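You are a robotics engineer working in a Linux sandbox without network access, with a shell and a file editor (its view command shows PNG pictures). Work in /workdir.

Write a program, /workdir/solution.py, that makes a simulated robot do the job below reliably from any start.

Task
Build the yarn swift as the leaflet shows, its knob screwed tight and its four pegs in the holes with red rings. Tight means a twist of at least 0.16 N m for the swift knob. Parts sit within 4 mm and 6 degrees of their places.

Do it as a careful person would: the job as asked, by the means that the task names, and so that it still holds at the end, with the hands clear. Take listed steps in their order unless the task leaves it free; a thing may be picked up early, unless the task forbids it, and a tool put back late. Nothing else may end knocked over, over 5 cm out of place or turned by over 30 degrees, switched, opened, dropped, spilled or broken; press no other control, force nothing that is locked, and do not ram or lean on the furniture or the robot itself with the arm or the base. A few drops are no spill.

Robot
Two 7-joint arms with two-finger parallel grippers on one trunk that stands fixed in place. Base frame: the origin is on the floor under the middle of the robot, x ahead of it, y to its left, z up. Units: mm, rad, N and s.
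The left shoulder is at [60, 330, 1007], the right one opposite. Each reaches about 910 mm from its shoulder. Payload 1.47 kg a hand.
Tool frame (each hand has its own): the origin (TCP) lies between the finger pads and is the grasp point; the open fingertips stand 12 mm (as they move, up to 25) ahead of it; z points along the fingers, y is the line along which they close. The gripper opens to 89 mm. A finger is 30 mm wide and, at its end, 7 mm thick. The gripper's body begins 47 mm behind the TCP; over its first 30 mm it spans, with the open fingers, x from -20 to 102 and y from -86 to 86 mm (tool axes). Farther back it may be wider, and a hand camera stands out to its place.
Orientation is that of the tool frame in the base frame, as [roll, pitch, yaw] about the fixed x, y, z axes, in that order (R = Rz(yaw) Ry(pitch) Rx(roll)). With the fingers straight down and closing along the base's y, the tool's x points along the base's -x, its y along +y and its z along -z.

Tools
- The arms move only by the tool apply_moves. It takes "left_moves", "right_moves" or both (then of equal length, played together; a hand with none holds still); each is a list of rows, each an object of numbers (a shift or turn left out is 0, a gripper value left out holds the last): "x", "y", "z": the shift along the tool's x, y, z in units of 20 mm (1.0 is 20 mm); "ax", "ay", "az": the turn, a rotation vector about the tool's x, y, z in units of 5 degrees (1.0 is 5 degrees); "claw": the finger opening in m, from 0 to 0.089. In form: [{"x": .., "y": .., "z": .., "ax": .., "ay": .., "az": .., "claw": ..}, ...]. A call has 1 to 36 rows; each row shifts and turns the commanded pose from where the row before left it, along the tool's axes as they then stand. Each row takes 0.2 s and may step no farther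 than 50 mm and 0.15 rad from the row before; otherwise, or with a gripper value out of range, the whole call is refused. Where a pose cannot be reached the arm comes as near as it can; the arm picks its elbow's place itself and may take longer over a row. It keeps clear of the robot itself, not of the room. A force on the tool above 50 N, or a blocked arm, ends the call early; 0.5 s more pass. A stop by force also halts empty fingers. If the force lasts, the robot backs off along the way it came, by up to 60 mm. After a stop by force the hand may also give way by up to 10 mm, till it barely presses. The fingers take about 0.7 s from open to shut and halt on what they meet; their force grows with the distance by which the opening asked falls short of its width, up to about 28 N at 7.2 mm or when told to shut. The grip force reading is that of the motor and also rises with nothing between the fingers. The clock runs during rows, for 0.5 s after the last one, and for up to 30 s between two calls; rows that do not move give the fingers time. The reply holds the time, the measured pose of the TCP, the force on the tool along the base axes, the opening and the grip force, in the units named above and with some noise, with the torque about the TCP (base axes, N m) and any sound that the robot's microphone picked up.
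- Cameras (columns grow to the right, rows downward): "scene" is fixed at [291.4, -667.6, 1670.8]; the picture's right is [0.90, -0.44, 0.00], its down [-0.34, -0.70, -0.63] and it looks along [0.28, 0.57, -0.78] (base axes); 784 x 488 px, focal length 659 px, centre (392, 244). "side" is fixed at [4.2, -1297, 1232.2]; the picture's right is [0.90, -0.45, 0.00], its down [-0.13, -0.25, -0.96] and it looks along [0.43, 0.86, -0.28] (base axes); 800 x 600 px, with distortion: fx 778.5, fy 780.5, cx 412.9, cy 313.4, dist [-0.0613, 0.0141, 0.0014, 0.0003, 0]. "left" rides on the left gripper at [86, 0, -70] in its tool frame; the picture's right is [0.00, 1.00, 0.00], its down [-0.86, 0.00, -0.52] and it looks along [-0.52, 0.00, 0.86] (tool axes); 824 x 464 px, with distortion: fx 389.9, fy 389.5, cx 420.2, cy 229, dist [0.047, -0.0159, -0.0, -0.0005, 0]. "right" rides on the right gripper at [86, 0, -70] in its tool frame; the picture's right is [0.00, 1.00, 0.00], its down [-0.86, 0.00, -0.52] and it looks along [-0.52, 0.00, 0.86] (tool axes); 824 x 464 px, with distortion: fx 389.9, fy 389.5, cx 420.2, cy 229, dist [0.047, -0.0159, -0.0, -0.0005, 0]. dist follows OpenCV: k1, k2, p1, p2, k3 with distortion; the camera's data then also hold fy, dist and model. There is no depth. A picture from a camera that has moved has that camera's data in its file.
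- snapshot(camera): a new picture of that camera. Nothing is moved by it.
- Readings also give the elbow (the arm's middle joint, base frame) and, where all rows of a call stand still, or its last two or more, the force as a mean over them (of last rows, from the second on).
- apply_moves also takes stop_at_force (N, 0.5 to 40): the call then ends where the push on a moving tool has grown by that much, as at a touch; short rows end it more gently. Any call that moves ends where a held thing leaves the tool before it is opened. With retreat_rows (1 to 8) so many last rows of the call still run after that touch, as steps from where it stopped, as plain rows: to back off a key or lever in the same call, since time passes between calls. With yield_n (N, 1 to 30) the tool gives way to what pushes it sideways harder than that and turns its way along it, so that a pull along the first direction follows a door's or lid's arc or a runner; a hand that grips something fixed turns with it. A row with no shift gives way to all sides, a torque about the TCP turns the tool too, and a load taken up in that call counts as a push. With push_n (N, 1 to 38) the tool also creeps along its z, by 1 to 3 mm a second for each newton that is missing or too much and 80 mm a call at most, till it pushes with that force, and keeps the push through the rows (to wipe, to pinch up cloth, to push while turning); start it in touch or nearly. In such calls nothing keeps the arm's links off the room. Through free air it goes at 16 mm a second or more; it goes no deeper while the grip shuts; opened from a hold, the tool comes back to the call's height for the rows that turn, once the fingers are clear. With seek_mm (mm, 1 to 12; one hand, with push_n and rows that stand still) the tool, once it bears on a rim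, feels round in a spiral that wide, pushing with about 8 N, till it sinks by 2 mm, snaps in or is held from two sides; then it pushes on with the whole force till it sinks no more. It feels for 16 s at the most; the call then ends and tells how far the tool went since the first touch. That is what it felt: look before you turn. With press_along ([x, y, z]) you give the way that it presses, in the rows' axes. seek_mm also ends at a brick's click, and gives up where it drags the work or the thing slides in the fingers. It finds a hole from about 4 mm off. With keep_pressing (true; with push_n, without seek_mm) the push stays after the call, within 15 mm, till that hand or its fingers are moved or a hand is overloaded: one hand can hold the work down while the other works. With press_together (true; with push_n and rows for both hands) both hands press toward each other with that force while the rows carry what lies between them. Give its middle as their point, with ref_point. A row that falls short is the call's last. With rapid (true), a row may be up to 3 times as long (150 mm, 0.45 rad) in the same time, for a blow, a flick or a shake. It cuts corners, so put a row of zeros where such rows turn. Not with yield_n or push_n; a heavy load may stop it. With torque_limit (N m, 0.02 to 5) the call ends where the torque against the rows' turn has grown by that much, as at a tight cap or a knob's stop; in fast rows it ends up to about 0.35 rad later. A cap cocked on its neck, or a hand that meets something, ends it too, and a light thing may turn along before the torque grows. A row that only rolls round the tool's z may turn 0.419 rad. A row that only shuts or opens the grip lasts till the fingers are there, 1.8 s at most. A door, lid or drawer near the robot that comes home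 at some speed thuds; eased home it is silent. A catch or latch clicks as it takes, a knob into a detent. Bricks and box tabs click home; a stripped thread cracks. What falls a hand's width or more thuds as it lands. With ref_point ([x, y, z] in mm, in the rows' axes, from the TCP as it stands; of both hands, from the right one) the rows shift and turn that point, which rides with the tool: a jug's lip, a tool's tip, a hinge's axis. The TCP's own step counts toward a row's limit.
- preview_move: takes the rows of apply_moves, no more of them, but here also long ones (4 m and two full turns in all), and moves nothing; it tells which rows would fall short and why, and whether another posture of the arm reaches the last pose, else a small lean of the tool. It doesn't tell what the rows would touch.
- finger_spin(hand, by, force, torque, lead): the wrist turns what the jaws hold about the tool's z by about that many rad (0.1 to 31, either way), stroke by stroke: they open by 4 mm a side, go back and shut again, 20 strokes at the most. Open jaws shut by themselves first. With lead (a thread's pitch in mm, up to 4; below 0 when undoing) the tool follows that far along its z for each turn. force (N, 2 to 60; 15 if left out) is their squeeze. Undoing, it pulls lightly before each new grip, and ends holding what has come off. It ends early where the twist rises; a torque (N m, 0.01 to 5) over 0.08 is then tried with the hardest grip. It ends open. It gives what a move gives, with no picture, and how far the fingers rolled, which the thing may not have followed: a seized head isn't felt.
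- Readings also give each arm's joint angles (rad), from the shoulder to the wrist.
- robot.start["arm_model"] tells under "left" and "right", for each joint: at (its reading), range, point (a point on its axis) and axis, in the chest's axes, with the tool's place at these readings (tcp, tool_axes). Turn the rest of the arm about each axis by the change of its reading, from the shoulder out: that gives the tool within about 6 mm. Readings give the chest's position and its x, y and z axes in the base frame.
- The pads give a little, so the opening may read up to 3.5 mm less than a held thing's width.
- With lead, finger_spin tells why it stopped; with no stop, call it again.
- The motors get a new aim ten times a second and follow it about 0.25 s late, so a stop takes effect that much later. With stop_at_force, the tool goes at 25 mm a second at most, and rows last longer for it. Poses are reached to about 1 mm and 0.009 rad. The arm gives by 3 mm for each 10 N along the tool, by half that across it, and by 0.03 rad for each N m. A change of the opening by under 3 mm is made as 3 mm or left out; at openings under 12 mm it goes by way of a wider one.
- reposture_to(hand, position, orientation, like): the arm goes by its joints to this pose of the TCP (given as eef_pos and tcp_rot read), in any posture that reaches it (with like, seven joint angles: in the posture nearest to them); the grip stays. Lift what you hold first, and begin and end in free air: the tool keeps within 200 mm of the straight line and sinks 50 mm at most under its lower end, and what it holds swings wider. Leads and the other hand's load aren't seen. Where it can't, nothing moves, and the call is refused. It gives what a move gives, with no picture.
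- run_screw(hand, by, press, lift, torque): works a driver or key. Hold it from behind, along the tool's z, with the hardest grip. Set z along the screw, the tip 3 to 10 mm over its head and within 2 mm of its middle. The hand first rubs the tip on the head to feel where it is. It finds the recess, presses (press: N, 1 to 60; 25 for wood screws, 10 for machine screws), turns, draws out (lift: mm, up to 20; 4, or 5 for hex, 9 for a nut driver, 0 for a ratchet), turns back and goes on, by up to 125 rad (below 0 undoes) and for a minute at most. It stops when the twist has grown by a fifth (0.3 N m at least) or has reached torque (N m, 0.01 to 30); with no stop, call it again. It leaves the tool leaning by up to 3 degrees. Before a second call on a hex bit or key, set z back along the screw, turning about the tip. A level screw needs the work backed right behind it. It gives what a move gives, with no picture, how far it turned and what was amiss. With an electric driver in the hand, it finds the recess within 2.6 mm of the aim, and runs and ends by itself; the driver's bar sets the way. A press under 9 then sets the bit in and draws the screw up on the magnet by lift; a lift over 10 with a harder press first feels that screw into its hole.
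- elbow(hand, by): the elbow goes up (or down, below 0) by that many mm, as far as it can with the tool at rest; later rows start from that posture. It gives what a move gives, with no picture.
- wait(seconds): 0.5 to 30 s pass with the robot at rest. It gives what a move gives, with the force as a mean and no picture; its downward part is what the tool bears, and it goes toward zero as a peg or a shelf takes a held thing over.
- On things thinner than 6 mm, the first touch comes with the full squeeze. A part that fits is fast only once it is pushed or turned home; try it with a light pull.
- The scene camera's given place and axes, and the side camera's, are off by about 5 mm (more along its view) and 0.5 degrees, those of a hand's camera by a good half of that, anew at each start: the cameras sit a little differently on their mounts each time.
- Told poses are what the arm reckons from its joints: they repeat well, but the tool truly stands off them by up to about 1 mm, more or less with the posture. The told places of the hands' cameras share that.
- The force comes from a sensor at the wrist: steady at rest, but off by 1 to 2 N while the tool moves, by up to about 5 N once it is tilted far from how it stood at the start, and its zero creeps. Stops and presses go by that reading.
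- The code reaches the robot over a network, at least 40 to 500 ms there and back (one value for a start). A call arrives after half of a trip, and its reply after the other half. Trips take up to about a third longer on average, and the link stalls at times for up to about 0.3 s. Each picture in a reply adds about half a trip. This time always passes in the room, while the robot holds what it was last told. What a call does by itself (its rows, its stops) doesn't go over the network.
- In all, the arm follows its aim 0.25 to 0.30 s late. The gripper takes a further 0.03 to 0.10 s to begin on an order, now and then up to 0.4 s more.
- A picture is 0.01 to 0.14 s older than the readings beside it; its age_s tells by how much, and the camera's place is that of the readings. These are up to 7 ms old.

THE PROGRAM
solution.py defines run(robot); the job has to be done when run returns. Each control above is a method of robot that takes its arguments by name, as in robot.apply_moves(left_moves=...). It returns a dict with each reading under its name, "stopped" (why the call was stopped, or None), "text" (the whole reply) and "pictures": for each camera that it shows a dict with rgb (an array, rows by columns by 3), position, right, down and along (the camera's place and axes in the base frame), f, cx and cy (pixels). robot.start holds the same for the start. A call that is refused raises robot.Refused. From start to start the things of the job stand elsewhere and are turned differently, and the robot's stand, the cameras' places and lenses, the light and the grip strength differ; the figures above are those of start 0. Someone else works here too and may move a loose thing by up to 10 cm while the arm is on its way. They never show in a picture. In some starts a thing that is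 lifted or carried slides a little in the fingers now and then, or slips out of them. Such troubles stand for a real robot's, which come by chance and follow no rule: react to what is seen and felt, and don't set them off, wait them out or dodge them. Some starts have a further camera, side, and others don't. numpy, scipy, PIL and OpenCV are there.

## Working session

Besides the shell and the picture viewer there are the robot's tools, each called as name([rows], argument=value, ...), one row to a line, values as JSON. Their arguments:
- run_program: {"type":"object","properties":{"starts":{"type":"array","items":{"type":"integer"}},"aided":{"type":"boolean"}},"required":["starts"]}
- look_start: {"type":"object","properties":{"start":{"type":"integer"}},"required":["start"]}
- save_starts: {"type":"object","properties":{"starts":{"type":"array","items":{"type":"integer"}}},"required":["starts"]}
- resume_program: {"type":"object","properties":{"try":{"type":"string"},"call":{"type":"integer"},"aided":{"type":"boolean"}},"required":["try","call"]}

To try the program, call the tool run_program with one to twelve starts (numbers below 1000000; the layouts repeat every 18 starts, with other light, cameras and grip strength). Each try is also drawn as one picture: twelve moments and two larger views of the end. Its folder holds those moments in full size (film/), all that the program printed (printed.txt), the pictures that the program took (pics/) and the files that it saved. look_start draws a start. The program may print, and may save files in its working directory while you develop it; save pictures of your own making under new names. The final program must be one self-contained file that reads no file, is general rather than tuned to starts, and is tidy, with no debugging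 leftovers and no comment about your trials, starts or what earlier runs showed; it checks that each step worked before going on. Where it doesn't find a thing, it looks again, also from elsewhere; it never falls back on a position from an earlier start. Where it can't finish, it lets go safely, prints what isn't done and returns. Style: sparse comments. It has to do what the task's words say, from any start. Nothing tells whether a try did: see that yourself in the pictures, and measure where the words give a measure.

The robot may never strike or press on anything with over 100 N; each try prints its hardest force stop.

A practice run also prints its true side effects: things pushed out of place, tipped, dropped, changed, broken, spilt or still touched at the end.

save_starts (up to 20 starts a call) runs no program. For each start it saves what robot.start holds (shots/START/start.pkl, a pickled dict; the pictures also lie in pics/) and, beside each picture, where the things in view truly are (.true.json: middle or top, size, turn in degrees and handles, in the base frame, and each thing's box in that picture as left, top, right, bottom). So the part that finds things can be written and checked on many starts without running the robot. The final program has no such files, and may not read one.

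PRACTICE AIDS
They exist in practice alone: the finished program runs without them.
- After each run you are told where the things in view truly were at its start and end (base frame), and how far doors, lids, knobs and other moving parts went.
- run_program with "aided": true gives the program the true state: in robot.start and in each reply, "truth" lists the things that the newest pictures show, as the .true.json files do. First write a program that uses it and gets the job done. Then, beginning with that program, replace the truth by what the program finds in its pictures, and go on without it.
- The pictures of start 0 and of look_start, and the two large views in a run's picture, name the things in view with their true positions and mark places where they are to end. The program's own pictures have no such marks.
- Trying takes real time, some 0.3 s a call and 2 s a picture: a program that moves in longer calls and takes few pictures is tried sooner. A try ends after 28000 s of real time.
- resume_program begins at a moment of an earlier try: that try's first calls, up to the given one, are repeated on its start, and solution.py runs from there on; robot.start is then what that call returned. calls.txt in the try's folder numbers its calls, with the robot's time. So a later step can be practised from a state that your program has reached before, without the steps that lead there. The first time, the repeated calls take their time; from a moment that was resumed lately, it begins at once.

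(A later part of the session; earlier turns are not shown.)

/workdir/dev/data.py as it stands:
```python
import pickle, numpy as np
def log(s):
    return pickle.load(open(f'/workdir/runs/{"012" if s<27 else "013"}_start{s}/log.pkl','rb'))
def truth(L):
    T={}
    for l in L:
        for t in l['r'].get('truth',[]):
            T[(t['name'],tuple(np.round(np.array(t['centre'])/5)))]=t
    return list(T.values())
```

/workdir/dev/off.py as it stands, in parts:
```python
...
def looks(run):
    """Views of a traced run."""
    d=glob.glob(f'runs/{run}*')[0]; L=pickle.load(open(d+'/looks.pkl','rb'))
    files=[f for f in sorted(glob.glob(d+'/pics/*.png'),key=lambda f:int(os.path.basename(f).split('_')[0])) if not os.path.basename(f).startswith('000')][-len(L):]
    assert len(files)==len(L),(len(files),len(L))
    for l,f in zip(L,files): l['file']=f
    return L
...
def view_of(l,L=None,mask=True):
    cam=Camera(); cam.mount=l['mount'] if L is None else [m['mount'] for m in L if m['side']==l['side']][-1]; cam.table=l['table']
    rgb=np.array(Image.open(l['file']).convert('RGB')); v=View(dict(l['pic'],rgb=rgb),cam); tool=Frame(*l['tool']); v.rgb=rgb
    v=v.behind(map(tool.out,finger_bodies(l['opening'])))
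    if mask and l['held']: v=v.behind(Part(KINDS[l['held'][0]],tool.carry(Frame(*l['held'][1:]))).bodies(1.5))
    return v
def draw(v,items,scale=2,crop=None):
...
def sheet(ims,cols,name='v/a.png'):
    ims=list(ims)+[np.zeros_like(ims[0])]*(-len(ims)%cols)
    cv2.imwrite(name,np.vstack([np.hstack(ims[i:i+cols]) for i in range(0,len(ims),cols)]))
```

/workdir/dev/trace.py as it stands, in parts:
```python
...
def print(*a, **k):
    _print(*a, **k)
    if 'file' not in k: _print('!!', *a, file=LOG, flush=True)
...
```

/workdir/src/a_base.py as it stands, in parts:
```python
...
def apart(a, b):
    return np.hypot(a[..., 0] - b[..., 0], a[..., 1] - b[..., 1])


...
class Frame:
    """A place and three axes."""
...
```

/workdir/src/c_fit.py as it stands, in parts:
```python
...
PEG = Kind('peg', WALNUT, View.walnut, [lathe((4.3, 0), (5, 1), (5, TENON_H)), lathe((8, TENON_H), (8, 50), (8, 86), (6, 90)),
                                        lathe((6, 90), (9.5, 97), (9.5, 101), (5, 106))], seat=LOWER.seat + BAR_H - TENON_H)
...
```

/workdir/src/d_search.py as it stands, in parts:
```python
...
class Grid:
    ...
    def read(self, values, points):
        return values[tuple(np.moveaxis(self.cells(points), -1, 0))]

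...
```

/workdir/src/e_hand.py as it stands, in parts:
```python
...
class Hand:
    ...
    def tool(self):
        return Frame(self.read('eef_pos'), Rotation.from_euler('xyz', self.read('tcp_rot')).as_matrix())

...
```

```bash
cd /workdir; cat src/g_job.py; cat dev/trace.py
```

```text
LOOKOUTS = {'left': [(480, 40, 20), (660, 40, 31), (540, 270, 31)], 'right': [(480, -150, 20), (660, -150, 31), (540, -370, 31)]}
MEETING = (450, 0, 1060)
KNOB_TORQUE = 0.25


class Job:
    def __init__(self, robot):
        self.robot, self.bench = robot, Bench()
        self.hands = [Hand(robot, 'left'), Hand(robot, 'right')]
        self.home, self.tight, self.tried = None, False, collections.Counter()

    def other(self, hand):
        return self.hands[hand is self.hands[0]]

    def travel(self, hand, goal, **options):
        for _ in range(3):
            poses = self.bench.route(hand, goal) if self.bench.clutter is not None else [goal]
            if not hand.move(*poses, **options):
                return
            self.check_grip(hand)
        raise Trouble(f'the {hand.side} hand does not get through')

    def park(self, hand):
        pose = np.array([400, 480 * hand.sign, 1040, 0, 0, 0])
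        if np.linalg.norm(hand.pose - pose) > 10:
            self.travel(hand, pose)
        if hand.wound:
            hand.unwind()

    def check_grip(self, hand):
        if hand.held and abs(hand.opening - hand.held.kind.width + 1) > 4:
            name, hand.held = hand.held.kind.name, None
            raise Trouble(f'the {name} is not in the fingers')

    def height(self, hand):
        """How high the held part is above the table."""
        self.check_grip(hand)
        return hand.load.origin[2] - self.bench.z

    def look(self, hand):
        view = hand.look()
        self.check_grip(hand)
        return view.behind(hand.held.on(hand.tool).bodies(1.5)) if hand.held else view

    def look_ahead(self, hand):
        """A look that also finds anew how the part sits in the fingers."""
        view, load, kind = hand.look(), hand.load, hand.held.kind
        self.check_grip(hand)
        if kind.upright is PEG:
            frame = fit([view.unmasked()], kind.shape, load, (FIXED, 2, FIXED, FIXED, FIXED, FIXED), 3)[0]
        else:
            slides = [Frame(load.origin - UP * drop, load.axes) for drop in (0, 4, 8, 12)]
            frame = locate([view], kind, slides, (3, 2, 8, 0.3, 3, 0.5) if kind.long else (1, 2, 8, 0.3, 1, FIXED), 4, 0.33)
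        if not frame:
            raise Trouble(f'the {kind.name} has shifted in the fingers')
        hand.held.frame = hand.tool.relative(frame)
        return view.behind(hand.held.on(hand.tool).bodies(1.5))

    def tour(self, stops):
        """Each hand in turn looks from its stops while the other one waits aside."""
        views = []
        for hand in self.hands:
            for pose in stops(hand):
                self.travel(hand, np.r_[pose, 0.0], claw=None if hand.held else 89)
                views.append(self.look(hand))
            self.park(hand)
        return views

    def find_table(self, views):
        """Looks at the bars from all sides, which gives the table's height and the cameras' true mounts."""
        heights = [end[1, 2] for view in views for end in bar_ends(view)]
        bars = spot_bars(views, np.median(heights) - BAR_H)[:2] if heights else []

        def stops(hand):
            middle = min((bar.origin for bar in bars), key=lambda p: apart(p, hand.shoulder))
            spot = hand.shoulder + way(hand.azimuth(middle)) * np.clip(apart(middle, hand.shoulder), 380, 550)
            return [(*spot[:2], middle[2] + 230, hand.azimuth(middle) + turn, 0) for turn in (-100, 0, 100)]
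        if bars:
            views += self.tour(stops)
            self.bench.z = calibrate(views, bars)

    def survey(self):
        """Looks over the table, and again with the cameras turned aside while anything is missing."""
        bench, views = self.bench, []
        for turn in (0, 55, -55):
            views += self.tour(lambda hand: [(x, y, 1020, turn, tilt) for x, y, tilt in LOOKOUTS[hand.side]])
            if bench.z is None:
                self.find_table(views)
            found = bench.z is not None and bench.follow_swift(views)
            if found and bench.take_stock(views):
                break
        if not found:
            raise Trouble('the base or the arms of the swift are not seen')

    def cross_yaw(self):
        """The turn of the cross that keeps it farthest from the loose pegs, the knob and the leaflet, with its holes in reach."""
        bench, planner = self.bench, Planner(self.bench)
        tall = bench.floor(*(part for part in bench.loose if part.kind.upright is LOWER)) > bench.z + LOWER.seat - 6
        for part in bench.loose:
            tall |= bench.grid.cover(part.bodies()[0]) & (part.kind is KNOB)
        room = ndimage.distance_transform_edt(~tall) * bench.grid.step

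        def cost(yaw):
            arms = [Frame.level(bench.swift.origin, yaw + turn) for turn in (0, 90, 180, 270)]
            gap = min(bench.grid.read(room, arm.out(LOWER.points[LOWER.points[:, 0] > 70])).min() for arm in arms)
            holes = [arm.carry(Frame([RED, 0, PEG.seat])) for arm in arms]
            return 600 / (gap + 4) + sum(min(planner.best(hand, PEG, hole, hold)[0] for hand in self.hands for hold in holds(PEG)) for hole in holes)
        return min(np.arange(0.0, 90, 5), key=cost)

    def choose(self, parts, seats=()):
        """One of these loose parts, with the hand and hold that suit both its place now and a seat; a way tried before counts less."""
        bench, kind = self.bench, parts[0].kind
        ways, planner = list(itertools.product(self.hands, holds(kind))), Planner(bench, *bench.built[:4])
        puts = [[planner.best(hand, kind, bench.swift.carry(seat), hold)[0] for hand, hold in ways] for seat in seats]
        picks = [[planner.best(hand, kind, part.frame, hold) for hand, hold in ways] for part in parts for planner in [Planner(bench, part)]]
        costs = np.array([[cost + 4 * self.tried[kind, k] for k, (cost, _) in enumerate(row)] for row in picks])[:, None] + (puts or 0)
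        pairs = zip(*linear_sum_assignment(costs.min(2)))
        i, j = min(pairs, key=lambda pair: costs[pair].min() + apart(parts[pair[0]].frame.origin, bench.swift.origin) / 8)
        k = costs[i, j].argmin()
        if costs[i, j, k] > 1000:
            raise Trouble(f'the {kind.name} or its seat is out of reach')
        self.tried[kind, k] += 1
        parts[i].frame = picks[i][k][1]
        return parts[i], *ways[k], seats[j:j + 1]

    def reach(self, hand, part, hold):
        """Brings the open fingers round a part, and makes sure at the end that it is still there."""
        kind, up = part.kind, part.frame.axes[:, 2]
        self.travel(hand, hand.pose_of(part.frame.lifted(80).carry(hold)), claw=kind.width + 2 * GAP)
        frame = locate([self.look(hand)], kind, [part.frame], least=0.4)
        if not frame:
            raise Trouble(f'the {kind.name} is not where it was')
        part.frame = frame
        hand.settle(frame.lifted(40).carry(hold))
        if hand.sink(40, 6, up=up) or not stands_at(self.look(hand), kind, frame):
            hand.shift(up * 50)
            raise Trouble(f'the {kind.name} is not between the fingers')

    def grasp(self, hand, part, hold):
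        self.reach(hand, part, hold)
        hand.grip(0)
        hand.held = Part(part.kind, Frame(hand.tool.into(part.frame.origin) * [1, 0, 1], hold.axes.T))
        self.check_grip(hand)

    def pick(self, hand, part, hold):
        self.park(self.other(hand))
        if hand.wound:
            self.park(hand)
        self.grasp(hand, part, hold)
        self.home = part.frame
        self.bench.loose.remove(part)
        hand.shift(UP * 30, 5)
        self.check_grip(hand)

    def let_go(self, hand, kind, up=UP):
        hand.held = None
        hand.grip(kind.width + 2 * GAP)
        hand.shift(up * 70)

    def put_back(self, hand):
        kind, hold = hand.held.kind, hand.held.frame.inverse
        frame = Planner(self.bench).best(hand, kind, self.home, hold)[1]
        self.travel(hand, raised(hand.pose_of(frame.carry(hold)), 50))
        hand.sink(58, 5)
        self.let_go(hand, kind)

    def hand_over(self, giver):
        """Rights a fallen part: both hands lean toward each other, and the free one takes it from what is to be its top."""
        taker, lying = self.other(giver), giver.held.kind
        kind, top = lying.upright, lying.lay.axes[:, 2]
        half = np.arccos(np.clip(top[2], -1, 1)) / 2
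        sides = [(0, side * giver.sign * np.sin(half), np.cos(half)) for side in (1, -1)]
        axes = Rotation.align_vectors([*sides, (1, 0, 0)], [UP, top, giver.held.frame.axes[0]], [1, 1, 0.01])[0].as_matrix()
        self.travel(giver, giver.pose_of(Frame(MEETING, axes).carry(giver.held.frame.inverse)))
        self.look_ahead(giver)
        frame, planner = giver.load.carry(lying.lay), Planner(self.bench)
        options = [(*planner.best(taker, kind, frame, hold), hold) for hold in holds(kind)]
        options = [option for option in options if abs((option[1].out(option[2].origin) - giver.tool.origin) @ giver.tool.axes[:, 0]) > 40]
        _, frame, hold = min(options, key=lambda option: option[0])
        self.grasp(taker, Part(kind, frame), hold)
        self.let_go(giver, lying, giver.load.axes[:, 2])
        self.park(giver)
        return taker

    def present(self, hand, seat, above):
        """Brings the held part well over its seat, and gives the tool's frame for this height as the camera sees both from there."""
        bench, kind = self.bench, hand.held.kind
        cost, frame = Planner(bench, *bench.built[:4]).best(hand, kind, bench.swift.carry(seat), hand.held.frame.inverse)
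        if cost > 1000:
            raise Trouble(f'the seat of the {kind.name} is out of reach')
        turned = bench.swift.relative(frame)
        for _ in range(3):
            before = bench.swift.carry(turned)
            self.travel(hand, hand.pose_of(before.lifted(above + 20).carry(hand.held.frame.inverse)))
            if not bench.follow_swift([self.look_ahead(hand)], seat.yaw):
                raise Trouble('the swift is not where it was')
            frame = bench.swift.carry(turned)
            if apart(frame.origin, before.origin) < 12:
                return frame.lifted(above).carry(hand.held.frame.inverse)
        raise Trouble('the swift does not stay put')

    def thread(self, hand, seat):
        """Lowers a ring or a bar down the spindle, feeling lightly for the way wherever it catches."""
        kind = hand.held.kind
        for _ in range(4):
            hand.settle(self.present(hand, seat, STUD_H + 5 - kind.seat), hand.held.frame.origin)
            for feel in (True, True, False):
                hand.sink(self.height(hand) - kind.seat + 4, 2.5, 1.2)
                if self.height(hand) < kind.seat + 4:
                    return
                if feel:
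                    hand.press(3 if kind.long else 6, seek_mm=2)
            hand.shift(UP * (STUD_H + 10 - self.height(hand)), 4)
        raise Trouble(f'the {kind.name} does not go down the spindle')

    def screw(self, hand, seat):
        """Sets the knob on the stud and starts it; it is let go only once it holds against a light pull."""
        for attempt in range(4):
            hand.settle(self.present(hand, seat, STUD_H + 8 - KNOB.seat), hand.held.frame.origin)
            free = hand.force[2]
            hand.sink(16, 4)
            if attempt or self.height(hand) > STUD_H - 3:
                hand.press(6, seek_mm=3)
            hand.move(hand.pose - [0, 0, 0, 50, 0, 0], push_n=4)
            start = self.height(hand)
            while self.height(hand) < start + 3 and not hand.shift(UP):
                if hand.force[2] < free - 2:
                    return self.tighten(hand)
            hand.shift(UP * 12, 3)
        raise Trouble('the knob does not go onto the stud')

    def tighten(self, hand):
        pose, hand.held = hand.pose, None
        for _ in range(9):
            hand.spin(by=2 * np.pi, force=15, torque=KNOB_TORQUE, lead=1)
            if hand.reply['stopped']:
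                break
            hand.move([*pose[:2], hand.aim.origin[2], pose[3], 0, 0])
        self.tight = 'rose to the torque' in str(hand.reply['stopped'])
        if not self.tight:
            self.let_go(hand, KNOB)
            raise Trouble('the knob does not come tight')

    def plug(self, hand, seat):
        """Lands the peg's tenon just outside the hole and slides it inward till it drops in."""
        for across in (0, 2, -2, 0, 3.5, -3.5):
            goal = self.present(hand, seat, TENON_H + 20)
            hole = self.bench.swift.carry(seat).lifted(TENON_H)
            hand.settle(Frame(goal.origin + hole.axes @ [3, across, 0], goal.axes), hand.held.frame.origin)
            free = hand.force

            def tip():
                self.check_grip(hand)
                return hole.into(hand.load.origin)

            def felt():
                return (hand.force - free) @ hole.axes
            hand.shift(-UP * 22.5, 2, stop_at_force=6)
            while felt()[2] < 1.6 and tip()[2] > -10 and not hand.shift(-UP * 0.8):
                pass
            if tip()[2] > 1:
                hand.held.frame.origin -= tip()[2] * hand.tool.axes[2]
            while felt()[2] > 1.0 and felt()[0] < 3.5 and tip()[0] > -3.5 and not hand.shift(hole.axes @ [-0.7, 0, 0]):
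                pass
            hand.sink(tip()[2] + TENON_H + 5, 4)
            if tip()[2] < 1.5 - TENON_H:
                hand.shift(UP * max(0, -1 - TENON_H - tip()[2]))
                return
            hand.shift(UP * 20, 4)
        raise Trouble('the peg does not go into its hole')

    def fetch(self, kind):
        """Gets a part of this kind upright into a hand. Gives the hand and the seats that are meant for it."""
        bench = self.bench
        for hand in self.hands:
            if hand.held:
                return hand, bench.seats()
        parts = [part for part in bench.loose if part.kind.upright is kind]
        if not parts:
            raise Trouble(f'no {kind.name} is seen lying about')
        fallen = [part for part in parts if part.kind is not kind]
        part, hand, hold, seats = self.choose(fallen[:1]) if fallen else self.choose(parts, bench.seats())
        self.pick(hand, part, hold)
        return (self.hand_over(hand), bench.seats()) if fallen else (hand, seats)

    def add(self, kind):
        """Puts the next part on the swift and looks that it sits."""
        bench = self.bench
        if kind is LOWER:
            bench.swift = Frame.level(bench.swift.origin, self.cross_yaw())
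        hand, seats = self.fetch(kind)
        hold, planner = hand.held.frame.inverse, Planner(bench, *bench.built[:4])
        seat = min(seats, key=lambda seat: planner.best(hand, kind, bench.swift.carry(seat), hold)[0])
        {KNOB: self.screw, PEG: self.plug}.get(kind, self.thread)(hand, seat)
        self.let_go(hand, kind)
        bench.built.append(Part(kind, seat))
        self.tried.clear()
        view = self.look(hand)
        bench.follow_swift([view], seat.yaw)
        if not bench.sits([view], kind, seat, 0.3):
            bench.loose.append(bench.built.pop().on(bench.swift))
            raise Trouble(f'the {kind.name} is not seen in its seat')

    def tighten_again(self):
        part, hand, hold, _ = self.choose([Part(KNOB, self.bench.swift.lifted(KNOB.seat + 3))])
        self.reach(hand, part, hold)
        self.tighten(hand)
        self.let_go(hand, KNOB)

    def withdraw(self, *keep):
        """Parks the hands. What they hold is put back first, unless it is of a kind to keep."""
        for hand in sorted(self.hands, key=lambda hand: hand.held is not None):
            if hand.held and hand.held.kind not in keep:
                self.put_back(hand)
            self.park(hand)

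    def build(self):
        """Works in rounds that each begin with a survey, till one shows the swift whole. Tells whether it came to that."""
        bench, rounds = self.bench, collections.Counter()
        while max(rounds.values(), default=0) < 5:
            try:
                self.withdraw(PEG)
                self.survey()
                if bench.count(KNOB) and not self.tight:
                    self.tighten_again()
                elif not bench.next:
                    return True
                while bench.next:
                    self.add(bench.next)
            except (Trouble, self.robot.Refused) as trouble:
                print(f'Setback: {trouble}.')
            rounds[len(bench.built)] += 1
        return False

    def give_up(self):
        for _ in range(3):
            try:
                self.withdraw()
            except (Trouble, self.robot.Refused) as trouble:
                print(f'Setback: {trouble}.')
        left = [f'{kind.name} not on' for kind in STEPS[len(self.bench.built) - 1:]] + ['knob not tight'] * (not self.tight)
        print('Not done:', ', '.join(left) or 'the last check')


def run(robot):
    job = Job(robot)
    if job.build():
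        print('The swift is built, its knob is tight and its four pegs are in the red-ringed holes.')
    else:
        job.give_up()


# ---- development trace ----
import pickle, sys
np.set_printoptions(suppress=True, precision=1, linewidth=250)
LOG = open('trace.txt', 'w')
STATE = dict(calls=0, pics=0, looks=[])
def log(*a): print(*a, file=LOG, flush=True)
def tag(kind): return kind.name + ('' if kind is kind.upright else '/%d' % LAYS[kind.upright].index(kind))
class Spy:
    def __init__(self, robot): self.r = robot; self.start = robot.start; self.Refused = robot.Refused; self.truth = []
    def __getattr__(self, name):
        def call(**k):
            out = getattr(self.r, name)(**k); STATE['calls'] += 1
            if 'truth' in out and name == 'snapshot': self.truth = out['truth']
            if name == 'snapshot': STATE['pics'] += 1; STATE['pic'] = out['pictures'][k['camera']]
            if name in ('apply_moves', 'finger_spin'):
                side = k.get('hand') or ('left' if 'left_moves' in k else 'right')
                opts = {a: b for a, b in k.items() if not a.endswith('moves') and a not in ('press_along', 'hand')}
                extra = [l for l in out['text'].split('\n') if not l.startswith(('left_', 'right_', 'chest', 't:', 'stopped')) and l.strip() and 'joints allow' not in l]
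                log('  #%d %.0fs %s' % (STATE['calls'], out['t'], side[0]), np.array(out[side + '_eef_pos']), 'F', np.array(out.get(side + '_mean force', out[side + '_contact_force'])), 'op', out[side + '_opening'], opts or '', (out['stopped'] or '').replace('the force on the tool changed by as much as was asked','FORCE').replace('stopped in ','').split('; the commanded')[0][:160], ' | '.join(extra)[:260])
            return out
        return call
def traced(cls, name):
    inner = getattr(cls, name)
    def outer(self, *a, **k):
        log(f'> {name}', *[getattr(x, 'side', None) or getattr(x, 'name', None) or '' for x in a], '(after call %d)' % STATE['calls'])
        return inner(self, *a, **k)
    setattr(cls, name, outer)
for n in ('survey', 'add', 'pick', 'present', 'let_go', 'put_back', 'hand_over', 'tighten'): traced(Job, n)
_look = Hand.look
def look(self):
    v = _look(self); T = self.robot.truth
    STATE['looks'].append(dict(pic={k: x for k, x in STATE['pic'].items() if k != 'rgb'}, side=self.side, call=STATE['calls'], tool=(self.tool.origin, self.tool.axes), opening=self.opening, mount=self.camera.mount, table=self.camera.table, truth=T,
        held=self.held and (tag(self.held.kind), self.held.frame.origin, self.held.frame.axes), z=JOB.bench.z, swift=JOB.bench.swift and (JOB.bench.swift.origin, JOB.bench.swift.yaw)))
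    note = ''
    if self.held and T:
        c = self.load.out(UP * self.held.kind.height / 2); t = min(T, key=lambda t: np.linalg.norm(t['centre'] - c))
        note = f"held {t['name']} off(tool) {(t['centre'] - c) @ self.tool.axes} tilt {t['tilt']}"
    log('  pic', STATE['pics'], 'call', STATE['calls'], note, 'j', self.read('joint angles'))
    return v
Hand.look = look
_fit = fit
def fit(views, shape, frame, slack, reach):
    out = _fit(views, shape, frame, slack, reach)
    if getattr(shape, '__name__', '').endswith('shape') and slack is not NUDGED: log('    fit', tag(shape.__self__), len(views), out[0].origin, '%.1f' % out[0].yaw, 'moved', frame.into(out[0].origin), 'lean %.1f' % np.degrees(np.arccos(min(1, out[0].axes[2, 2]))), '%d/%d' % out[1:])
    return out
_print = print
def print(*a, **k):
    _print(*a, **k)
    if 'file' not in k: _print('!!', *a, file=LOG, flush=True)
_ahead = Job.look_ahead
def look_ahead(self, hand):
    before = hand.held.frame; v = _ahead(self, hand); d = before.relative(hand.held.frame)
    log('    in hand', d.origin, Rotation.from_matrix(d.axes).as_rotvec(degrees=True)); return v
Job.look_ahead = look_ahead
_init = Job.__init__
def init(self, robot):
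    global JOB
    JOB = self; _init(self, Spy(robot))
Job.__init__ = init
_main = run
def run(robot):
    try: _main(robot)
    finally: pickle.dump(STATE['looks'], open('looks.pkl', 'wb'))
_agree = agreement
def agreement(views, shape, frame):
    met, vis = out = _agree(views, shape, frame); log('      agree', 'marks' if shape.__name__ != 'shape' else '', '%.2f' % np.max(met / (vis + 15)), '%.0f' % (met.sum() - 0.3 * vis.sum()), '%d/%d' % (met.sum(), vis.sum())); return out
_stock = Bench.take_stock
def take_stock(self, views):
    out = _stock(self, views); log('= stock', len(views), len(self.built), [(tag(p.kind), p.middle.round().tolist(), round(p.frame.yaw)) for p in self.loose]); return out
Bench.take_stock = take_stock
traced(Hand, 'unwind')
```

run_program(starts=[55,59,42,50,44,67], aided=true)

```text
start 55: the program ran to its end; ended at 766 s after 348 calls; force stops 0; side effects: none; picture: runs/033_start55/film.png
truly, at the start (base frame, mm): swift base middle [543.0, -128.0, 758.0], turned -10.0 degrees; bearing ring middle [343.0, -21.0, 728.0], turned -171.0 degrees; lower swift arm middle [472.0, 112.0, 730.0], turned 2.0 degrees; upper swift arm middle [538.0, -397.0, 730.0], turned -180.0 degrees; swift peg middle [441.0, 13.0, 783.0], turned -74.0 degrees; swift peg middle [502.0, 31.0, 783.0], turned -74.0 degrees; swift peg middle [465.0, -289.0, 783.0], turned -86.0 degrees; swift peg middle [528.0, -285.0, 783.0], turned -86.0 degrees; swift knob middle [361.0, -319.0, 729.0], turned 53.0 degrees; braiding stand leg middle [580.0, -571.0, 821.0], turned -90.0 degrees; peg block middle [471.0, 22.0, 732.0], turned -74.0 degrees; braiding stand leg middle [640.0, -571.0, 821.0], turned -90.0 degrees; braiding stand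 leg middle [580.0, -639.0, 821.0], turned -90.0 degrees; peg block middle [496.0, -287.0, 732.0], turned -86.0 degrees; leaflet middle [795.0, -96.0, 853.0], turned -89.0 degrees; braiding stand top middle [430.0, -605.0, 743.0], turned -90.0 degrees
truly, at the end (base frame, mm): swift base middle [544.0, -126.0, 758.0], turned -12.0 degrees; bearing ring middle [544.0, -127.0, 758.0], turned -174.0 degrees; lower swift arm middle [544.0, -126.0, 776.0], turned -41.0 degrees; upper swift arm middle [544.0, -126.0, 776.0], turned -131.0 degrees; swift peg middle [632.0, -203.0, 825.0], turned -135.0 degrees; swift peg middle [621.0, -38.0, 825.0], turned -98.0 degrees; swift peg middle [455.0, -50.0, 825.0], turned -39.0 degrees; swift peg middle [466.0, -214.0, 825.0], turned -75.0 degrees; swift knob middle [544.0, -126.0, 796.0], turned 85.0 degrees; braiding stand leg middle [580.0, -571.0, 821.0], turned -90.0 degrees; braiding stand top middle [430.0, -605.0, 743.0], turned -90.0 degrees; braiding stand leg middle [580.0, -639.0, 821.0], turned -90.0 degrees; braiding stand leg middle [640.0, -571.0, 821.0], turned -90.0 degrees; rest block middle [430.0, -605.0, 727.0], turned -90.0 degrees; braiding stand leg middle [640.0, -639.0, 821.0], turned -90.0 degrees; peg block middle [496.0, -287.0, 732.0], turned -86.0 degrees
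Setback: the peg is not seen in its seat.
Setback: the peg is not seen in its seat.
The swift is built, its knob is tight and its four pegs are in the red-ringed holes.

start 59: the program ran to its end; ended at 1097 s after 471 calls; force stops 0; side effects: none; picture: runs/033_start59/film.png
truly, at the start (base frame, mm): swift base middle [591.0, -53.0, 758.0], turned 142.0 degrees; bearing ring middle [428.0, 73.0, 728.0], turned -85.0 degrees; lower swift arm middle [568.0, 186.0, 730.0], turned 175.0 degrees; upper swift arm middle [615.0, -317.0, 730.0], turned 5.0 degrees; swift peg middle [551.0, 97.0, 783.0], turned -76.0 degrees; swift peg middle [613.0, 112.0, 783.0], turned -76.0 degrees; swift peg middle [480.0, -203.0, 783.0], turned -107.0 degrees; swift peg middle [541.0, -222.0, 783.0], turned -107.0 degrees; swift knob middle [368.0, -19.0, 729.0], turned 114.0 degrees; peg block middle [511.0, -213.0, 732.0], turned -107.0 degrees; braiding stand leg middle [630.0, -471.0, 821.0], turned -90.0 degrees; braiding stand leg middle [690.0, -471.0, 821.0], turned -90.0 degrees; peg block middle [582.0, 104.0, 732.0], turned -76.0 degrees; braiding stand leg middle [630.0, -539.0, 821.0], turned -90.0 degrees; braiding stand leg middle [690.0, -539.0, 821.0], turned -90.0 degrees; leg block middle [660.0, -505.0, 733.0], turned -90.0 degrees
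truly, at the end (base frame, mm): swift base middle [578.0, -55.0, 758.0], turned 134.0 degrees; bearing ring middle [578.0, -55.0, 758.0], turned -90.0 degrees; lower swift arm middle [577.0, -55.0, 776.0], turned 110.0 degrees; upper swift arm middle [578.0, -55.0, 776.0], turned 21.0 degrees; swift peg middle [687.0, -13.0, 825.0], turned -81.0 degrees; swift peg middle [469.0, -98.0, 825.0], turned -142.0 degrees; swift peg middle [537.0, 55.0, 825.0], turned -81.0 degrees; swift peg middle [618.0, -165.0, 825.0], turned -99.0 degrees; swift knob middle [578.0, -55.0, 796.0], turned 127.0 degrees; braiding stand top middle [480.0, -505.0, 743.0], turned -90.0 degrees; braiding stand leg middle [630.0, -471.0, 821.0], turned -90.0 degrees; braiding stand leg middle [630.0, -539.0, 821.0], turned -90.0 degrees; rest block middle [480.0, -505.0, 727.0], turned -90.0 degrees; braiding stand leg middle [690.0, -471.0, 821.0], turned -90.0 degrees; braiding stand leg middle [690.0, -539.0, 821.0], turned -90.0 degrees; large counterweight middle [415.0, -680.0, 726.0], turned -90.0 degrees
Setback: the upper arm is not between the fingers.
Setback: the upper arm does not go down the spindle.
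Setback: the peg is not seen in its seat.
Setback: the peg is not seen in its seat.
The swift is built, its knob is tight and its four pegs are in the red-ringed holes.

start 42: the program ran to its end; ended at 900 s after 398 calls; force stops 0; side effects: none; picture: runs/033_start42/film.png
truly, at the start (base frame, mm): swift base middle [472.0, -66.0, 758.0], turned -89.0 degrees; bearing ring middle [610.0, -35.0, 728.0], turned 104.0 degrees; lower swift arm middle [526.0, 219.0, 730.0], turned 179.0 degrees; upper swift arm middle [483.0, -318.0, 730.0], turned -20.0 degrees; swift peg middle [571.0, 130.0, 783.0], turned -126.0 degrees; swift peg middle [623.0, 93.0, 783.0], turned -126.0 degrees; swift peg middle [475.0, -187.0, 783.0], turned -95.0 degrees; swift peg middle [539.0, -192.0, 783.0], turned -95.0 degrees; swift knob middle [603.0, -106.0, 729.0], turned 20.0 degrees; peg block middle [597.0, 112.0, 732.0], turned -126.0 degrees; peg block middle [507.0, -190.0, 732.0], turned -95.0 degrees; braiding stand leg middle [580.0, -471.0, 821.0], turned -90.0 degrees; braiding stand leg middle [640.0, -471.0, 821.0], turned -90.0 degrees; braiding stand top middle [430.0, -505.0, 743.0], turned -90.0 degrees; braiding stand leg middle [580.0, -539.0, 821.0], turned -90.0 degrees; rest block middle [430.0, -505.0, 727.0], turned -90.0 degrees
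truly, at the end (base frame, mm): swift base middle [472.0, -66.0, 758.0], turned -89.0 degrees; bearing ring middle [472.0, -66.0, 758.0], turned 115.0 degrees; lower swift arm middle [472.0, -66.0, 776.0], turned 143.0 degrees; upper swift arm middle [473.0, -66.0, 776.0], turned -127.0 degrees; swift peg middle [379.0, 4.0, 825.0], turned -163.0 degrees; swift peg middle [543.0, 28.0, 825.0], turned -94.0 degrees; swift peg middle [566.0, -137.0, 825.0], turned -48.0 degrees; swift peg middle [402.0, -159.0, 825.0], turned 41.0 degrees; swift knob middle [472.0, -66.0, 796.0], turned 8.0 degrees; braiding stand leg middle [580.0, -471.0, 821.0], turned -90.0 degrees; braiding stand leg middle [580.0, -539.0, 821.0], turned -90.0 degrees; braiding stand top middle [430.0, -505.0, 743.0], turned -90.0 degrees; rest block middle [430.0, -505.0, 727.0], turned -90.0 degrees; braiding stand leg middle [640.0, -471.0, 821.0], turned -90.0 degrees; braiding stand leg middle [640.0, -539.0, 821.0], turned -90.0 degrees; leg block middle [610.0, -505.0, 733.0], turned -90.0 degrees
Setback: the upper arm is not in the fingers.
Setback: the upper arm is not between the fingers.
Setback: the upper arm is not between the fingers.
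Setback: the peg is not seen in its seat.
Setback: the peg is not seen in its seat.
The swift is built, its knob is tight and its four pegs are in the red-ringed holes.

start 50: the program ran to its end; ended at 715 s after 311 calls; force stops 0; side effects: none; picture: runs/033_start50/film.png
truly, at the start (base frame, mm): swift base middle [616.0, -87.0, 758.0], turned 70.0 degrees; bearing ring middle [487.0, -279.0, 728.0], turned -13.0 degrees; lower swift arm middle [633.0, 162.0, 730.0], turned -6.0 degrees; upper swift arm middle [592.0, -362.0, 730.0], turned -171.0 degrees; swift peg middle [660.0, 65.0, 783.0], turned -93.0 degrees; swift peg middle [724.0, 62.0, 783.0], turned -93.0 degrees; swift peg middle [616.0, -257.0, 783.0], turned -90.0 degrees; swift peg middle [680.0, -257.0, 783.0], turned -90.0 degrees; swift knob middle [473.0, -75.0, 729.0], turned -140.0 degrees; peg block middle [692.0, 63.0, 732.0], turned -93.0 degrees; peg block middle [648.0, -257.0, 732.0], turned -90.0 degrees; braiding stand leg middle [680.0, -521.0, 821.0], turned -90.0 degrees; braiding stand top middle [530.0, -555.0, 743.0], turned -90.0 degrees; rest block middle [530.0, -555.0, 727.0], turned -90.0 degrees
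truly, at the end (base frame, mm): swift base middle [615.0, -86.0, 758.0], turned 54.0 degrees; bearing ring middle [615.0, -86.0, 758.0], turned 25.0 degrees; lower swift arm middle [615.0, -86.0, 776.0], turned -62.0 degrees; upper swift arm middle [615.0, -85.0, 776.0], turned -152.0 degrees; swift peg middle [560.0, 18.0, 825.0], turned -121.0 degrees; swift peg middle [718.0, -31.0, 825.0], turned -104.0 degrees; swift peg middle [669.0, -189.0, 825.0], turned -82.0 degrees; swift peg middle [511.0, -140.0, 825.0], turned 18.0 degrees; swift knob middle [615.0, -86.0, 796.0], turned 176.0 degrees; braiding stand top middle [530.0, -555.0, 743.0], turned -90.0 degrees; rest block middle [530.0, -555.0, 727.0], turned -90.0 degrees; braiding stand leg middle [680.0, -521.0, 821.0], turned -90.0 degrees; braiding stand leg middle [680.0, -589.0, 821.0], turned -90.0 degrees; large counterweight middle [465.0, -730.0, 726.0], turned -90.0 degrees; braiding stand leg middle [740.0, -521.0, 821.0], turned -90.0 degrees; braiding stand leg middle [740.0, -589.0, 821.0], turned -90.0 degrees
Setback: the peg is not seen in its seat.
The swift is built, its knob is tight and its four pegs are in the red-ringed holes.

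start 44: the program ran to its end; ended at 777 s after 333 calls; force stops 0; side effects: none; picture: runs/033_start44/film.png
truly, at the start (base frame, mm): swift base middle [427.0, 6.0, 758.0], turned 179.0 degrees; bearing ring middle [453.0, -135.0, 728.0], turned -89.0 degrees; lower swift arm middle [598.0, 152.0, 730.0], turned 0.0 degrees; upper swift arm middle [524.0, -347.0, 730.0], turned 157.0 degrees; swift peg middle [563.0, -66.0, 783.0], turned -58.0 degrees; swift peg middle [617.0, -32.0, 783.0], turned -58.0 degrees; swift peg middle [458.0, -200.0, 783.0], turned -88.0 degrees; swift peg middle [522.0, -198.0, 783.0], turned -88.0 degrees; swift knob middle [639.0, -169.0, 729.0], turned -37.0 degrees; peg block middle [490.0, -199.0, 732.0], turned -88.0 degrees; peg block middle [590.0, -49.0, 732.0], turned -58.0 degrees; braiding stand leg middle [630.0, -521.0, 821.0], turned -90.0 degrees
truly, at the end (base frame, mm): swift base middle [422.0, 0.0, 758.0], turned 166.0 degrees; bearing ring middle [422.0, 0.0, 758.0], turned -140.0 degrees; lower swift arm middle [422.0, 0.0, 776.0], turned -73.0 degrees; upper swift arm middle [422.0, 0.0, 776.0], turned -163.0 degrees; swift peg middle [534.0, 34.0, 825.0], turned -40.0 degrees; swift peg middle [456.0, -112.0, 825.0], turned -64.0 degrees; swift peg middle [310.0, -34.0, 825.0], turned -84.0 degrees; swift peg middle [389.0, 112.0, 825.0], turned -52.0 degrees; swift knob middle [422.0, 0.0, 796.0], turned -28.0 degrees; braiding stand top middle [480.0, -555.0, 743.0], turned -90.0 degrees; braiding stand leg middle [630.0, -521.0, 821.0], turned -90.0 degrees; rest block middle [480.0, -555.0, 727.0], turned -90.0 degrees; braiding stand leg middle [630.0, -589.0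, 821.0], turned -90.0 degrees; braiding stand leg middle [690.0, -521.0, 821.0], turned -90.0 degrees; braiding stand leg middle [690.0, -589.0, 821.0], turned -90.0 degrees; large counterweight middle [415.0, -730.0, 726.0], turned -90.0 degrees
Setback: the peg is not seen in its seat.
The swift is built, its knob is tight and its four pegs are in the red-ringed holes.

start 67: the program ran to its end; ended at 778 s after 319 calls; force stops 0; side effects: none; picture: runs/033_start67/film.png
truly, at the start (base frame, mm): swift base middle [570.0, 32.0, 758.0], turned -74.0 degrees; bearing ring middle [706.0, 91.0, 728.0], turned -126.0 degrees; lower swift arm middle [603.0, 293.0, 730.0], turned 0.0 degrees; upper swift arm middle [562.0, -236.0, 730.0], turned -179.0 degrees; swift peg middle [567.0, 221.0, 783.0], turned -113.0 degrees; swift peg middle [626.0, 197.0, 783.0], turned -113.0 degrees; swift peg middle [638.0, -111.0, 783.0], turned -92.0 degrees; swift peg middle [702.0, -113.0, 783.0], turned -92.0 degrees; swift knob middle [559.0, -107.0, 729.0], turned -2.0 degrees; peg block middle [596.0, 209.0, 732.0], turned -113.0 degrees; peg block middle [670.0, -112.0, 732.0], turned -92.0 degrees; braiding stand leg middle [680.0, -371.0, 821.0], turned -90.0 degrees; braiding stand top middle [530.0, -405.0, 743.0], turned -90.0 degrees; braiding stand leg middle [740.0, -371.0, 821.0], turned -90.0 degrees; rest block middle [530.0, -405.0, 727.0], turned -90.0 degrees; braiding stand leg middle [680.0, -439.0, 821.0], turned -90.0 degrees
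truly, at the end (base frame, mm): swift base middle [570.0, 31.0, 758.0], turned -74.0 degrees; bearing ring middle [569.0, 31.0, 758.0], turned -136.0 degrees; lower swift arm middle [570.0, 31.0, 776.0], turned -35.0 degrees; upper swift arm middle [570.0, 31.0, 776.0], turned -125.0 degrees; swift peg middle [567.0, 221.0, 783.0], turned -113.0 degrees; swift peg middle [502.0, -64.0, 825.0], turned -117.0 degrees; swift peg middle [474.0, 99.0, 825.0], turned -68.0 degrees; swift peg middle [702.0, -113.0, 783.0], turned -92.0 degrees; swift knob middle [570.0, 31.0, 796.0], turned -102.0 degrees; braiding stand top middle [530.0, -405.0, 743.0], turned -90.0 degrees; large counterweight middle [465.0, -580.0, 726.0], turned -90.0 degrees; rest block middle [530.0, -405.0, 727.0], turned -90.0 degrees; braiding stand leg middle [680.0, -439.0, 821.0], turned -90.0 degrees; braiding stand leg middle [680.0, -371.0, 821.0], turned -90.0 degrees; braiding stand leg middle [740.0, -439.0, 821.0], turned -90.0 degrees; braiding stand leg middle [740.0, -371.0, 821.0], turned -90.0 degrees
Setback: the peg is not seen in its seat.
Setback: the peg is not seen in its seat.
Setback: the peg is not where it was.
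Setback: the peg is not where it was.
Setback: the peg is not where it was.
Setback: the left hand does not get through.
Not done: peg not on, peg not on, peg not on
```

```bash
cd /workdir; cat dev/tr.sh dev/sum.sh dev/pics.py dev/off.py; for s in 55 59 42 50 44 67; do echo == $s; grep -n -B7 '!! Setback: the peg is not seen' runs/033_start$s/trace.txt | grep -v '#' | cut -c1-170; done
```

```text
#!/bin/bash
# tr.sh run from to : trace without surveys
awk '/^> survey/{print; skip=1} /^> add|^!!|^= stock/{skip=0} !skip' /workdir/runs/$1*/trace.txt | sed -n "/$2/,/${3:-NEVER}/p" | sed "s/ hand)//; s/{'stop_at_force': \([0-9]*\)}/S\1/; s/  */ /g; s/\[ /[/g" | cut -c1-${W:-210}
#!/bin/bash
# sum.sh RUN : printed lines, slides and seeks of each start of a run
for d in /workdir/runs/$1*; do echo "== $(basename $d) seeks $(grep -c seek_mm $d/trace.txt) presents $(grep -c '> present' $d/trace.txt)"; grep -n -e '^!!' -e 'left the tool' $d/trace.txt | cut -c1-150; grep 'held .* off(tool)' $d/trace.txt | python3 -c "
import sys,re
last=None
for l in sys.stdin:
    m=re.search(r'call (\d+) held (.*) off\(tool\) \[(.*)\] tilt (\d+)',l); v=[float(x) for x in m[3].split()]
    if (max(map(abs,v))>2.4 or int(m[4])>1) and m[2]!=last: print('   slide',m[1],m[2],v,m[4]); last=m[2]
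"; done
import sys
UPTO='g'
exec(open('dev/off.py').read())
ims=[]
for a in sys.argv[1:]:
    run,ns=a.split(':'); L=looks(run)
    for n in map(int,ns.split(',')):
        l=L[n-1]; v=view_of(l,mask=False); tool=Frame(*l['tool'])
        items=[(KINDS[l['held'][0]].shape,tool.carry(Frame(*l['held'][1:])))] if l['held'] else []
        im=draw(v,items,1); cv2.putText(im,f'{run} {n}',(5,20),0,0.6,(255,255,255),2); ims.append(im)
        print(run,n,[(t['name'],np.round(t['centre'],1).tolist(),t['tilt']) for t in l['truth'] if any(k in t['name'] for k in ('arm','knob','base'))])
sheet(ims,2)
import sys,time,glob; sys.path.insert(0,'dev')
from data import *
for f in sorted(glob.glob('src/[a-%s]_*.py'%globals().get('UPTO','f'))): exec(open(f).read())
np.set_printoptions(suppress=True,precision=2,linewidth=200)
CAMERA_AT = np.array([86.0, 0.0, -70.0]); CAMERA_AXES = np.array([[0, 1, 0], [-0.8555, 0, -0.5178], [-0.5178, 0, 0.8555]])
def mkview(pic,cam,op=88.8):
    v=View(pic,cam); axes=v.told[1].T@CAMERA_AXES; tool=Frame(v.told[0]-axes@CAMERA_AT,axes); v.rgb=pic['rgb']
    return v.behind(map(tool.out,finger_bodies(op)))
import pickle,os
from PIL import Image
def looks(run):
    """Views of a traced run."""
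    d=glob.glob(f'runs/{run}*')[0]; L=pickle.load(open(d+'/looks.pkl','rb'))
    files=[f for f in sorted(glob.glob(d+'/pics/*.png'),key=lambda f:int(os.path.basename(f).split('_')[0])) if not os.path.basename(f).startswith('000')][-len(L):]
    assert len(files)==len(L),(len(files),len(L))
    for l,f in zip(L,files): l['file']=f
    return L
KINDS={k.name:k for k in (BASE,RING,LOWER,UPPER,KNOB,PEG)}|{'%s/%d'%(k.name,i):f for k in LAYS for i,f in enumerate(LAYS[k])}
def tag(kind): return kind.name + ('' if kind is kind.upright else '/%d' % LAYS[kind.upright].index(kind))
def view_of(l,L=None,mask=True):
    cam=Camera(); cam.mount=l['mount'] if L is None else [m['mount'] for m in L if m['side']==l['side']][-1]; cam.table=l['table']
    rgb=np.array(Image.open(l['file']).convert('RGB')); v=View(dict(l['pic'],rgb=rgb),cam); tool=Frame(*l['tool']); v.rgb=rgb
    v=v.behind(map(tool.out,finger_bodies(l['opening'])))
    if mask and l['held']: v=v.behind(Part(KINDS[l['held'][0]],tool.carry(Frame(*l['held'][1:]))).bodies(1.5))
    return v
def draw(v,items,scale=2,crop=None):
    im=cv2.resize((v.rgb[...,::-1]*(0.7+0.3*v.clear[...,None])).astype(np.uint8),None,fx=scale,fy=scale,interpolation=cv2.INTER_CUBIC); pts=[]
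    for shape,frame in items:
        for _,p,_,_ in shape(frame.into(v.place)):
            for uv in v.project(frame.out(p)):
                uv=uv*scale+(scale-1)/2; pts.append(uv); cv2.circle(im,tuple(np.round(uv*8).astype(int)),9,(0,255,255),-1,cv2.LINE_AA,3)
    if crop:
        c=np.clip(np.median(pts,0).astype(int),crop,np.array(im.shape[1::-1])-crop); im=im[c[1]-crop:c[1]+crop,c[0]-crop:c[0]+crop]
    return im
def sheet(ims,cols,name='v/a.png'):
    ims=list(ims)+[np.zeros_like(ims[0])]*(-len(ims)%cols)
    cv2.imwrite(name,np.vstack([np.hstack(ims[i:i+cols]) for i in range(0,len(ims),cols)]))
== 55
331-  pic 36 call 206  j [-2.1 -0.8  2.2  1.3  0.6  1.3 -0.4]
332-    fit lower arm 1 [ 543.4 -126.9  767.3] 49.3 moved [-0.4 -0.3  0.1] lean 0.0 120/164
333-      agree  0.67 71 120/164
334-    fit peg 1 [620.  -38.1 800.3] 49.6 moved [ 0.3 -0.2 27.1] lean 9.8 56/129
335-      agree  0.39 18 56/128
336:!! Setback: the peg is not seen in its seat.
--
465-  pic 52 call 276  j [-0.   0.1  0.7  2.1 -0.1  1.   0.4]
466-    fit lower arm 1 [ 542.8 -126.5  767. ] 139.1 moved [ 0.2  0.1 -0.2] lean 0.0 137/207
467-      agree  0.62 76 138/207
468-    fit peg 1 [454.4 -49.9 768.3] 139.6 moved [-0.  -0.1 -4.8] lean 2.2 103/135
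469-      agree  0.67 60 100/134
470:!! Setback: the peg is not seen in its seat.
== 59
586-  pic 56 call 345  j [ 0.2  0.6  0.8  1.6 -0.4  1.2  0.2]
587-    fit lower arm 1 [579.  -54.7 766.5] -158.7 moved [-0.   0.3 -0.3] lean 0.0 176/242
588-      agree  0.68 103 176/242
589-    fit peg 1 [469.6 -97.2 767.3] -159.1 moved [ 0.3 -0.2 -5.6] lean 2.1 102/134
590-      agree  0.68 62 103/137
591:!! Setback: the peg is not seen in its seat.
--
757-  pic 76 call 449  j [-1.6 -1.2  1.6  1.4  1.2  1.6 -0.6]
758-    fit lower arm 1 [577.5 -54.2 766.8] 110.2 moved [ 0.1  0.1 -0.1] lean 0.0 204/328
759-      agree  0.59 104 202/328
760-    fit peg 1 [536.2  55.1 765.9] 110.3 moved [-0.2  1.1 -6.9] lean 2.4 105/135
761-      agree  0.68 62 102/135
762:!! Setback: the peg is not seen in its seat.
== 42
541-  pic 62 call 326  j [-0.9 -0.2  1.6  2.2  0.3  1.  -0.3]
542-    fit lower arm 1 [473.1 -65.7 766.5] 142.8 moved [ 0.   0.3 -0.7] lean 0.0 103/145
543-      agree  0.64 60 103/145
544-    fit peg 1 [380.    4.7 768.1] 143.3 moved [-0.2  0.2 -5.2] lean 1.3 102/134
545-      agree  0.68 61 101/134
546:!! Setback: the peg is not seen in its seat.
--
625-  pic 72 call 377  j [-0.2  0.5  0.9  1.7 -0.5  1.1  0.4]
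626-    fit lower arm 1 [473.7 -66.2 766.8] 53.0 moved [ 0.4  0.  -0.4] lean 0.0 218/285
627-      agree  0.73 132 218/285
628-    fit peg 1 [544.1  27.3 768.1] 53.6 moved [ 0.1  0.1 -5.2] lean 2.0 102/135
629-      agree  0.67 60 100/134
630:!! Setback: the peg is not seen in its seat.
== 50
390-  pic 41 call 242  j [ 0.5  0.1 -0.1  2.1  0.   1.   0.1]
391-    fit lower arm 1 [613.8 -85.5 767.8] -151.7 moved [0.  0.4 0.9] lean 0.0 88/142
392-      agree  0.55 44 87/142
393-    fit peg 1 [ 510.7 -140.9  768. ] -152.2 moved [-0.  -0.2 -4.9] lean 1.9 100/133
394-      agree  0.68 60 100/133
395:!! Setback: the peg is not seen in its seat.
== 44
304-  pic 32 call 183  j [ 0.4  0.5  0.3  1.6 -0.1  1.1  0.1]
305-    fit lower arm 1 [422.9   0.7 767.5] 15.1 moved [ 0.2 -0.2  0.5] lean 0.0 95/164
306-      agree  0.53 45 94/164
307-    fit peg 1 [536.3  31.3 799.8] 15.0 moved [ 0.5  0.  26.9] lean 11.2 63/128
308-      agree  0.44 25 64/129
309:!! Setback: the peg is not seen in its seat.
== 67
283-  pic 32 call 170  j [ 0.6  0.5  0.3  1.6 -0.1  1.1  0.1]
284-    fit lower arm 1 [569.7  31.4 766.8] 145.0 moved [-0.4 -0.1 -0.1] lean 0.0 171/246
285-      agree  0.65 96 170/246
286-    fit peg 1 [473.7  98.5 768. ] 145.2 moved [ 0.1  0.  -5. ] lean 2.0 101/134
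287-      agree  0.68 60 100/133
288:!! Setback: the peg is not seen in its seat.
--
370-  pic 42 call 222  j [ 0.4  0.5  0.5  1.6 -0.2  1.1  0.1]
371-    fit lower arm 1 [569.8  32.4 767.2] -125.3 moved [ 0.4 -0.5  0.3] lean 0.0 203/291
372-      agree  0.65 113 200/291
373-    fit peg 1 [501.7 -62.5 767.5] -124.6 moved [-0.2 -0.8 -5.5] lean 1.9 99/133
374-      agree  0.66 59 99/134
375:!! Setback: the peg is not seen in its seat.
```

```bash
cd /workdir; cat > dev/t16.py <<'E'
UPTO='g'
exec(open('dev/off.py').read())
ims=[]
for run,n in (('033_start55',36),('033_start55',52),('033_start44',32),('033_start59',76),('033_start67',32),('033_start50',41)):
    L=looks(run); l=L[n-1]; v=view_of(l,mask=False); tool=Frame(*l['tool'])
    t=min((t for t in l['truth'] if t['name']=='swift peg'),key=lambda t:apart(np.array(t['centre']),tool.origin))
    print(run,t['centre'],t['tilt'],tool.origin,l['z'])
    ims.append(draw(v,[(PEG.shape,Frame(np.array(t['centre'])-[0,0,53]))],2,crop=230))
sheet(ims,3)
E
python3 dev/t16.py; W=170 dev/tr.sh 033_start67 'pic 42 ' | grep -v 'agree' | head -120
```

```text
033_start55 [620.0, -38.0, 825.0] 0 [619.3 -38.4 918.3] 721.1757985416256
033_start55 [455.0, -50.0, 825.0] 0 [454.  -49.4 917.7] 721.1757985416256
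033_start44 [535.0, 31.0, 825.0] 0 [536.5  30.9 917.5] 720.9517504448747
033_start59 [537.0, 55.0, 825.0] 0 [535.5  56.2 918.2] 720.8275679438099
033_start67 [474.0, 99.0, 825.0] 0 [472.9  99.5 916.9] 720.9564169038648
033_start50 [511.0, -141.0, 825.0] 0 [ 509.7 -141.6  915.3] 720.8761933205391
 pic 42 call 222 j [0.4 0.5 0.5 1.6 -0.2 1.1 0.1]
 fit lower arm 1 [569.8 32.4 767.2] -125.3 moved [0.4 -0.5 0.3] lean 0.0 203/291
 fit peg 1 [501.7 -62.5 767.5] -124.6 moved [-0.2 -0.8 -5.5] lean 1.9 99/133
!! Setback: the peg is not seen in its seat.
 #223 578s l [399.7 479.8 1040.9] F [-0.2 -0. 0.2] op 32.9 
> survey (after call 223)
= stock 6 6 [('peg', [702.0, -113.0, 784.0], 0), ('peg', [567.0, 222.0, 784.0], 0), ('peg/0', [470.0, 107.0, 772.0], -49)]
> add peg (after call 243)
> pick left (after call 243)
 #244 621s l [419.6 193.7 782.4] F [-1.1 0.7 -0.2] op 33.7 
 pic 49 call 246 j [1.4 -1.5 -2. 2.8 0.6 -0.1 -2.4]
 fit peg/0 1 [472.7 98.6 769. ] -49.9 moved [0.2 -1.3 0.3] lean 71.4 27/161
!! Setback: the peg is not where it was.
 #247 626s l [399.7 480.2 1041.4] F [-0.4 0. 0.5] op 33.7 
> survey (after call 247)
= stock 6 6 [('peg', [702.0, -114.0, 784.0], 0), ('peg', [567.0, 222.0, 784.0], 0), ('peg/0', [475.0, 102.0, 805.0], -46)]
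> add peg (after call 267)
> pick left (after call 267)
 #268 669s l [431. 192.4 815.8] F [-1.2 0.4 0.2] op 32.9 
 pic 56 call 270 j [0.4 0.3 -0.6 2.7 1.8 1.3 -2.8]
 fit peg/0 1 [479.1 89.4 803.9] -68.6 moved [3.4 -1.4 -3. ] lean 71.4 64/162
!! Setback: the peg is not where it was.
 #271 675s l [400.5 480.2 1041.8] F [-0.3 -0.2 0.4] op 32.9 
> survey (after call 271)
= stock 6 6 [('peg', [702.0, -113.0, 784.0], 0), ('peg', [566.0, 222.0, 784.0], 0), ('peg/0', [472.0, 108.0, 791.0], -56)]
> add peg (after call 291)
> pick left (after call 291)
 #292 720s l [442.9 203.8 809. ] F [-1.1 0. -0.1] op 33.3 
 pic 63 call 294 j [0. 0.3 -0.2 2.5 1.6 1.2 -2.7]
 fit peg/0 1 [475.1 97.2 791.8] -71.7 moved [4.6 -1.1 -0.7] lean 67.9 41/162
!! Setback: the peg is not where it was.
 #295 727s l [399.9 480. 1042.1] F [-0.2 -0.3 0. ] op 33.3 
> survey (after call 295)
= stock 6 6 [('peg', [702.0, -114.0, 784.0], 0), ('peg', [567.0, 223.0, 784.0], 0), ('peg/0', [480.0, 98.0, 817.0], 128)]
> add peg (after call 315)
> pick left (after call 315)
 #316 772s l [402.6 155.5 878.1] F [-1.3 0.7 -0.1] op 32.9 left hand out of reach, approached as far as the arm can: row 15 (row 15: joint 5 at its end (1 is at the shoul
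 #317 773s l [402.6 155.7 878.1] F [-1.3 0.8 -0.5] op 32.9 left hand out of reach, approached as far as the arm can: row 3 (row 3: joint 5 at its end (1 is at the shoulde
 #318 774s l [402.6 155.7 878.1] F [-1.3 0.6 -0.4] op 32.9 left hand out of reach, approached as far as the arm can: row 3 (row 3: joint 5 at its end (1 is at the shoulde
!! Setback: the left hand does not get through.
 #319 778s l [400. 479.9 1040. ] F [-0.3 -0.3 0.2] op 32.9 
!! Not done: peg not on, peg not on, peg not on
```

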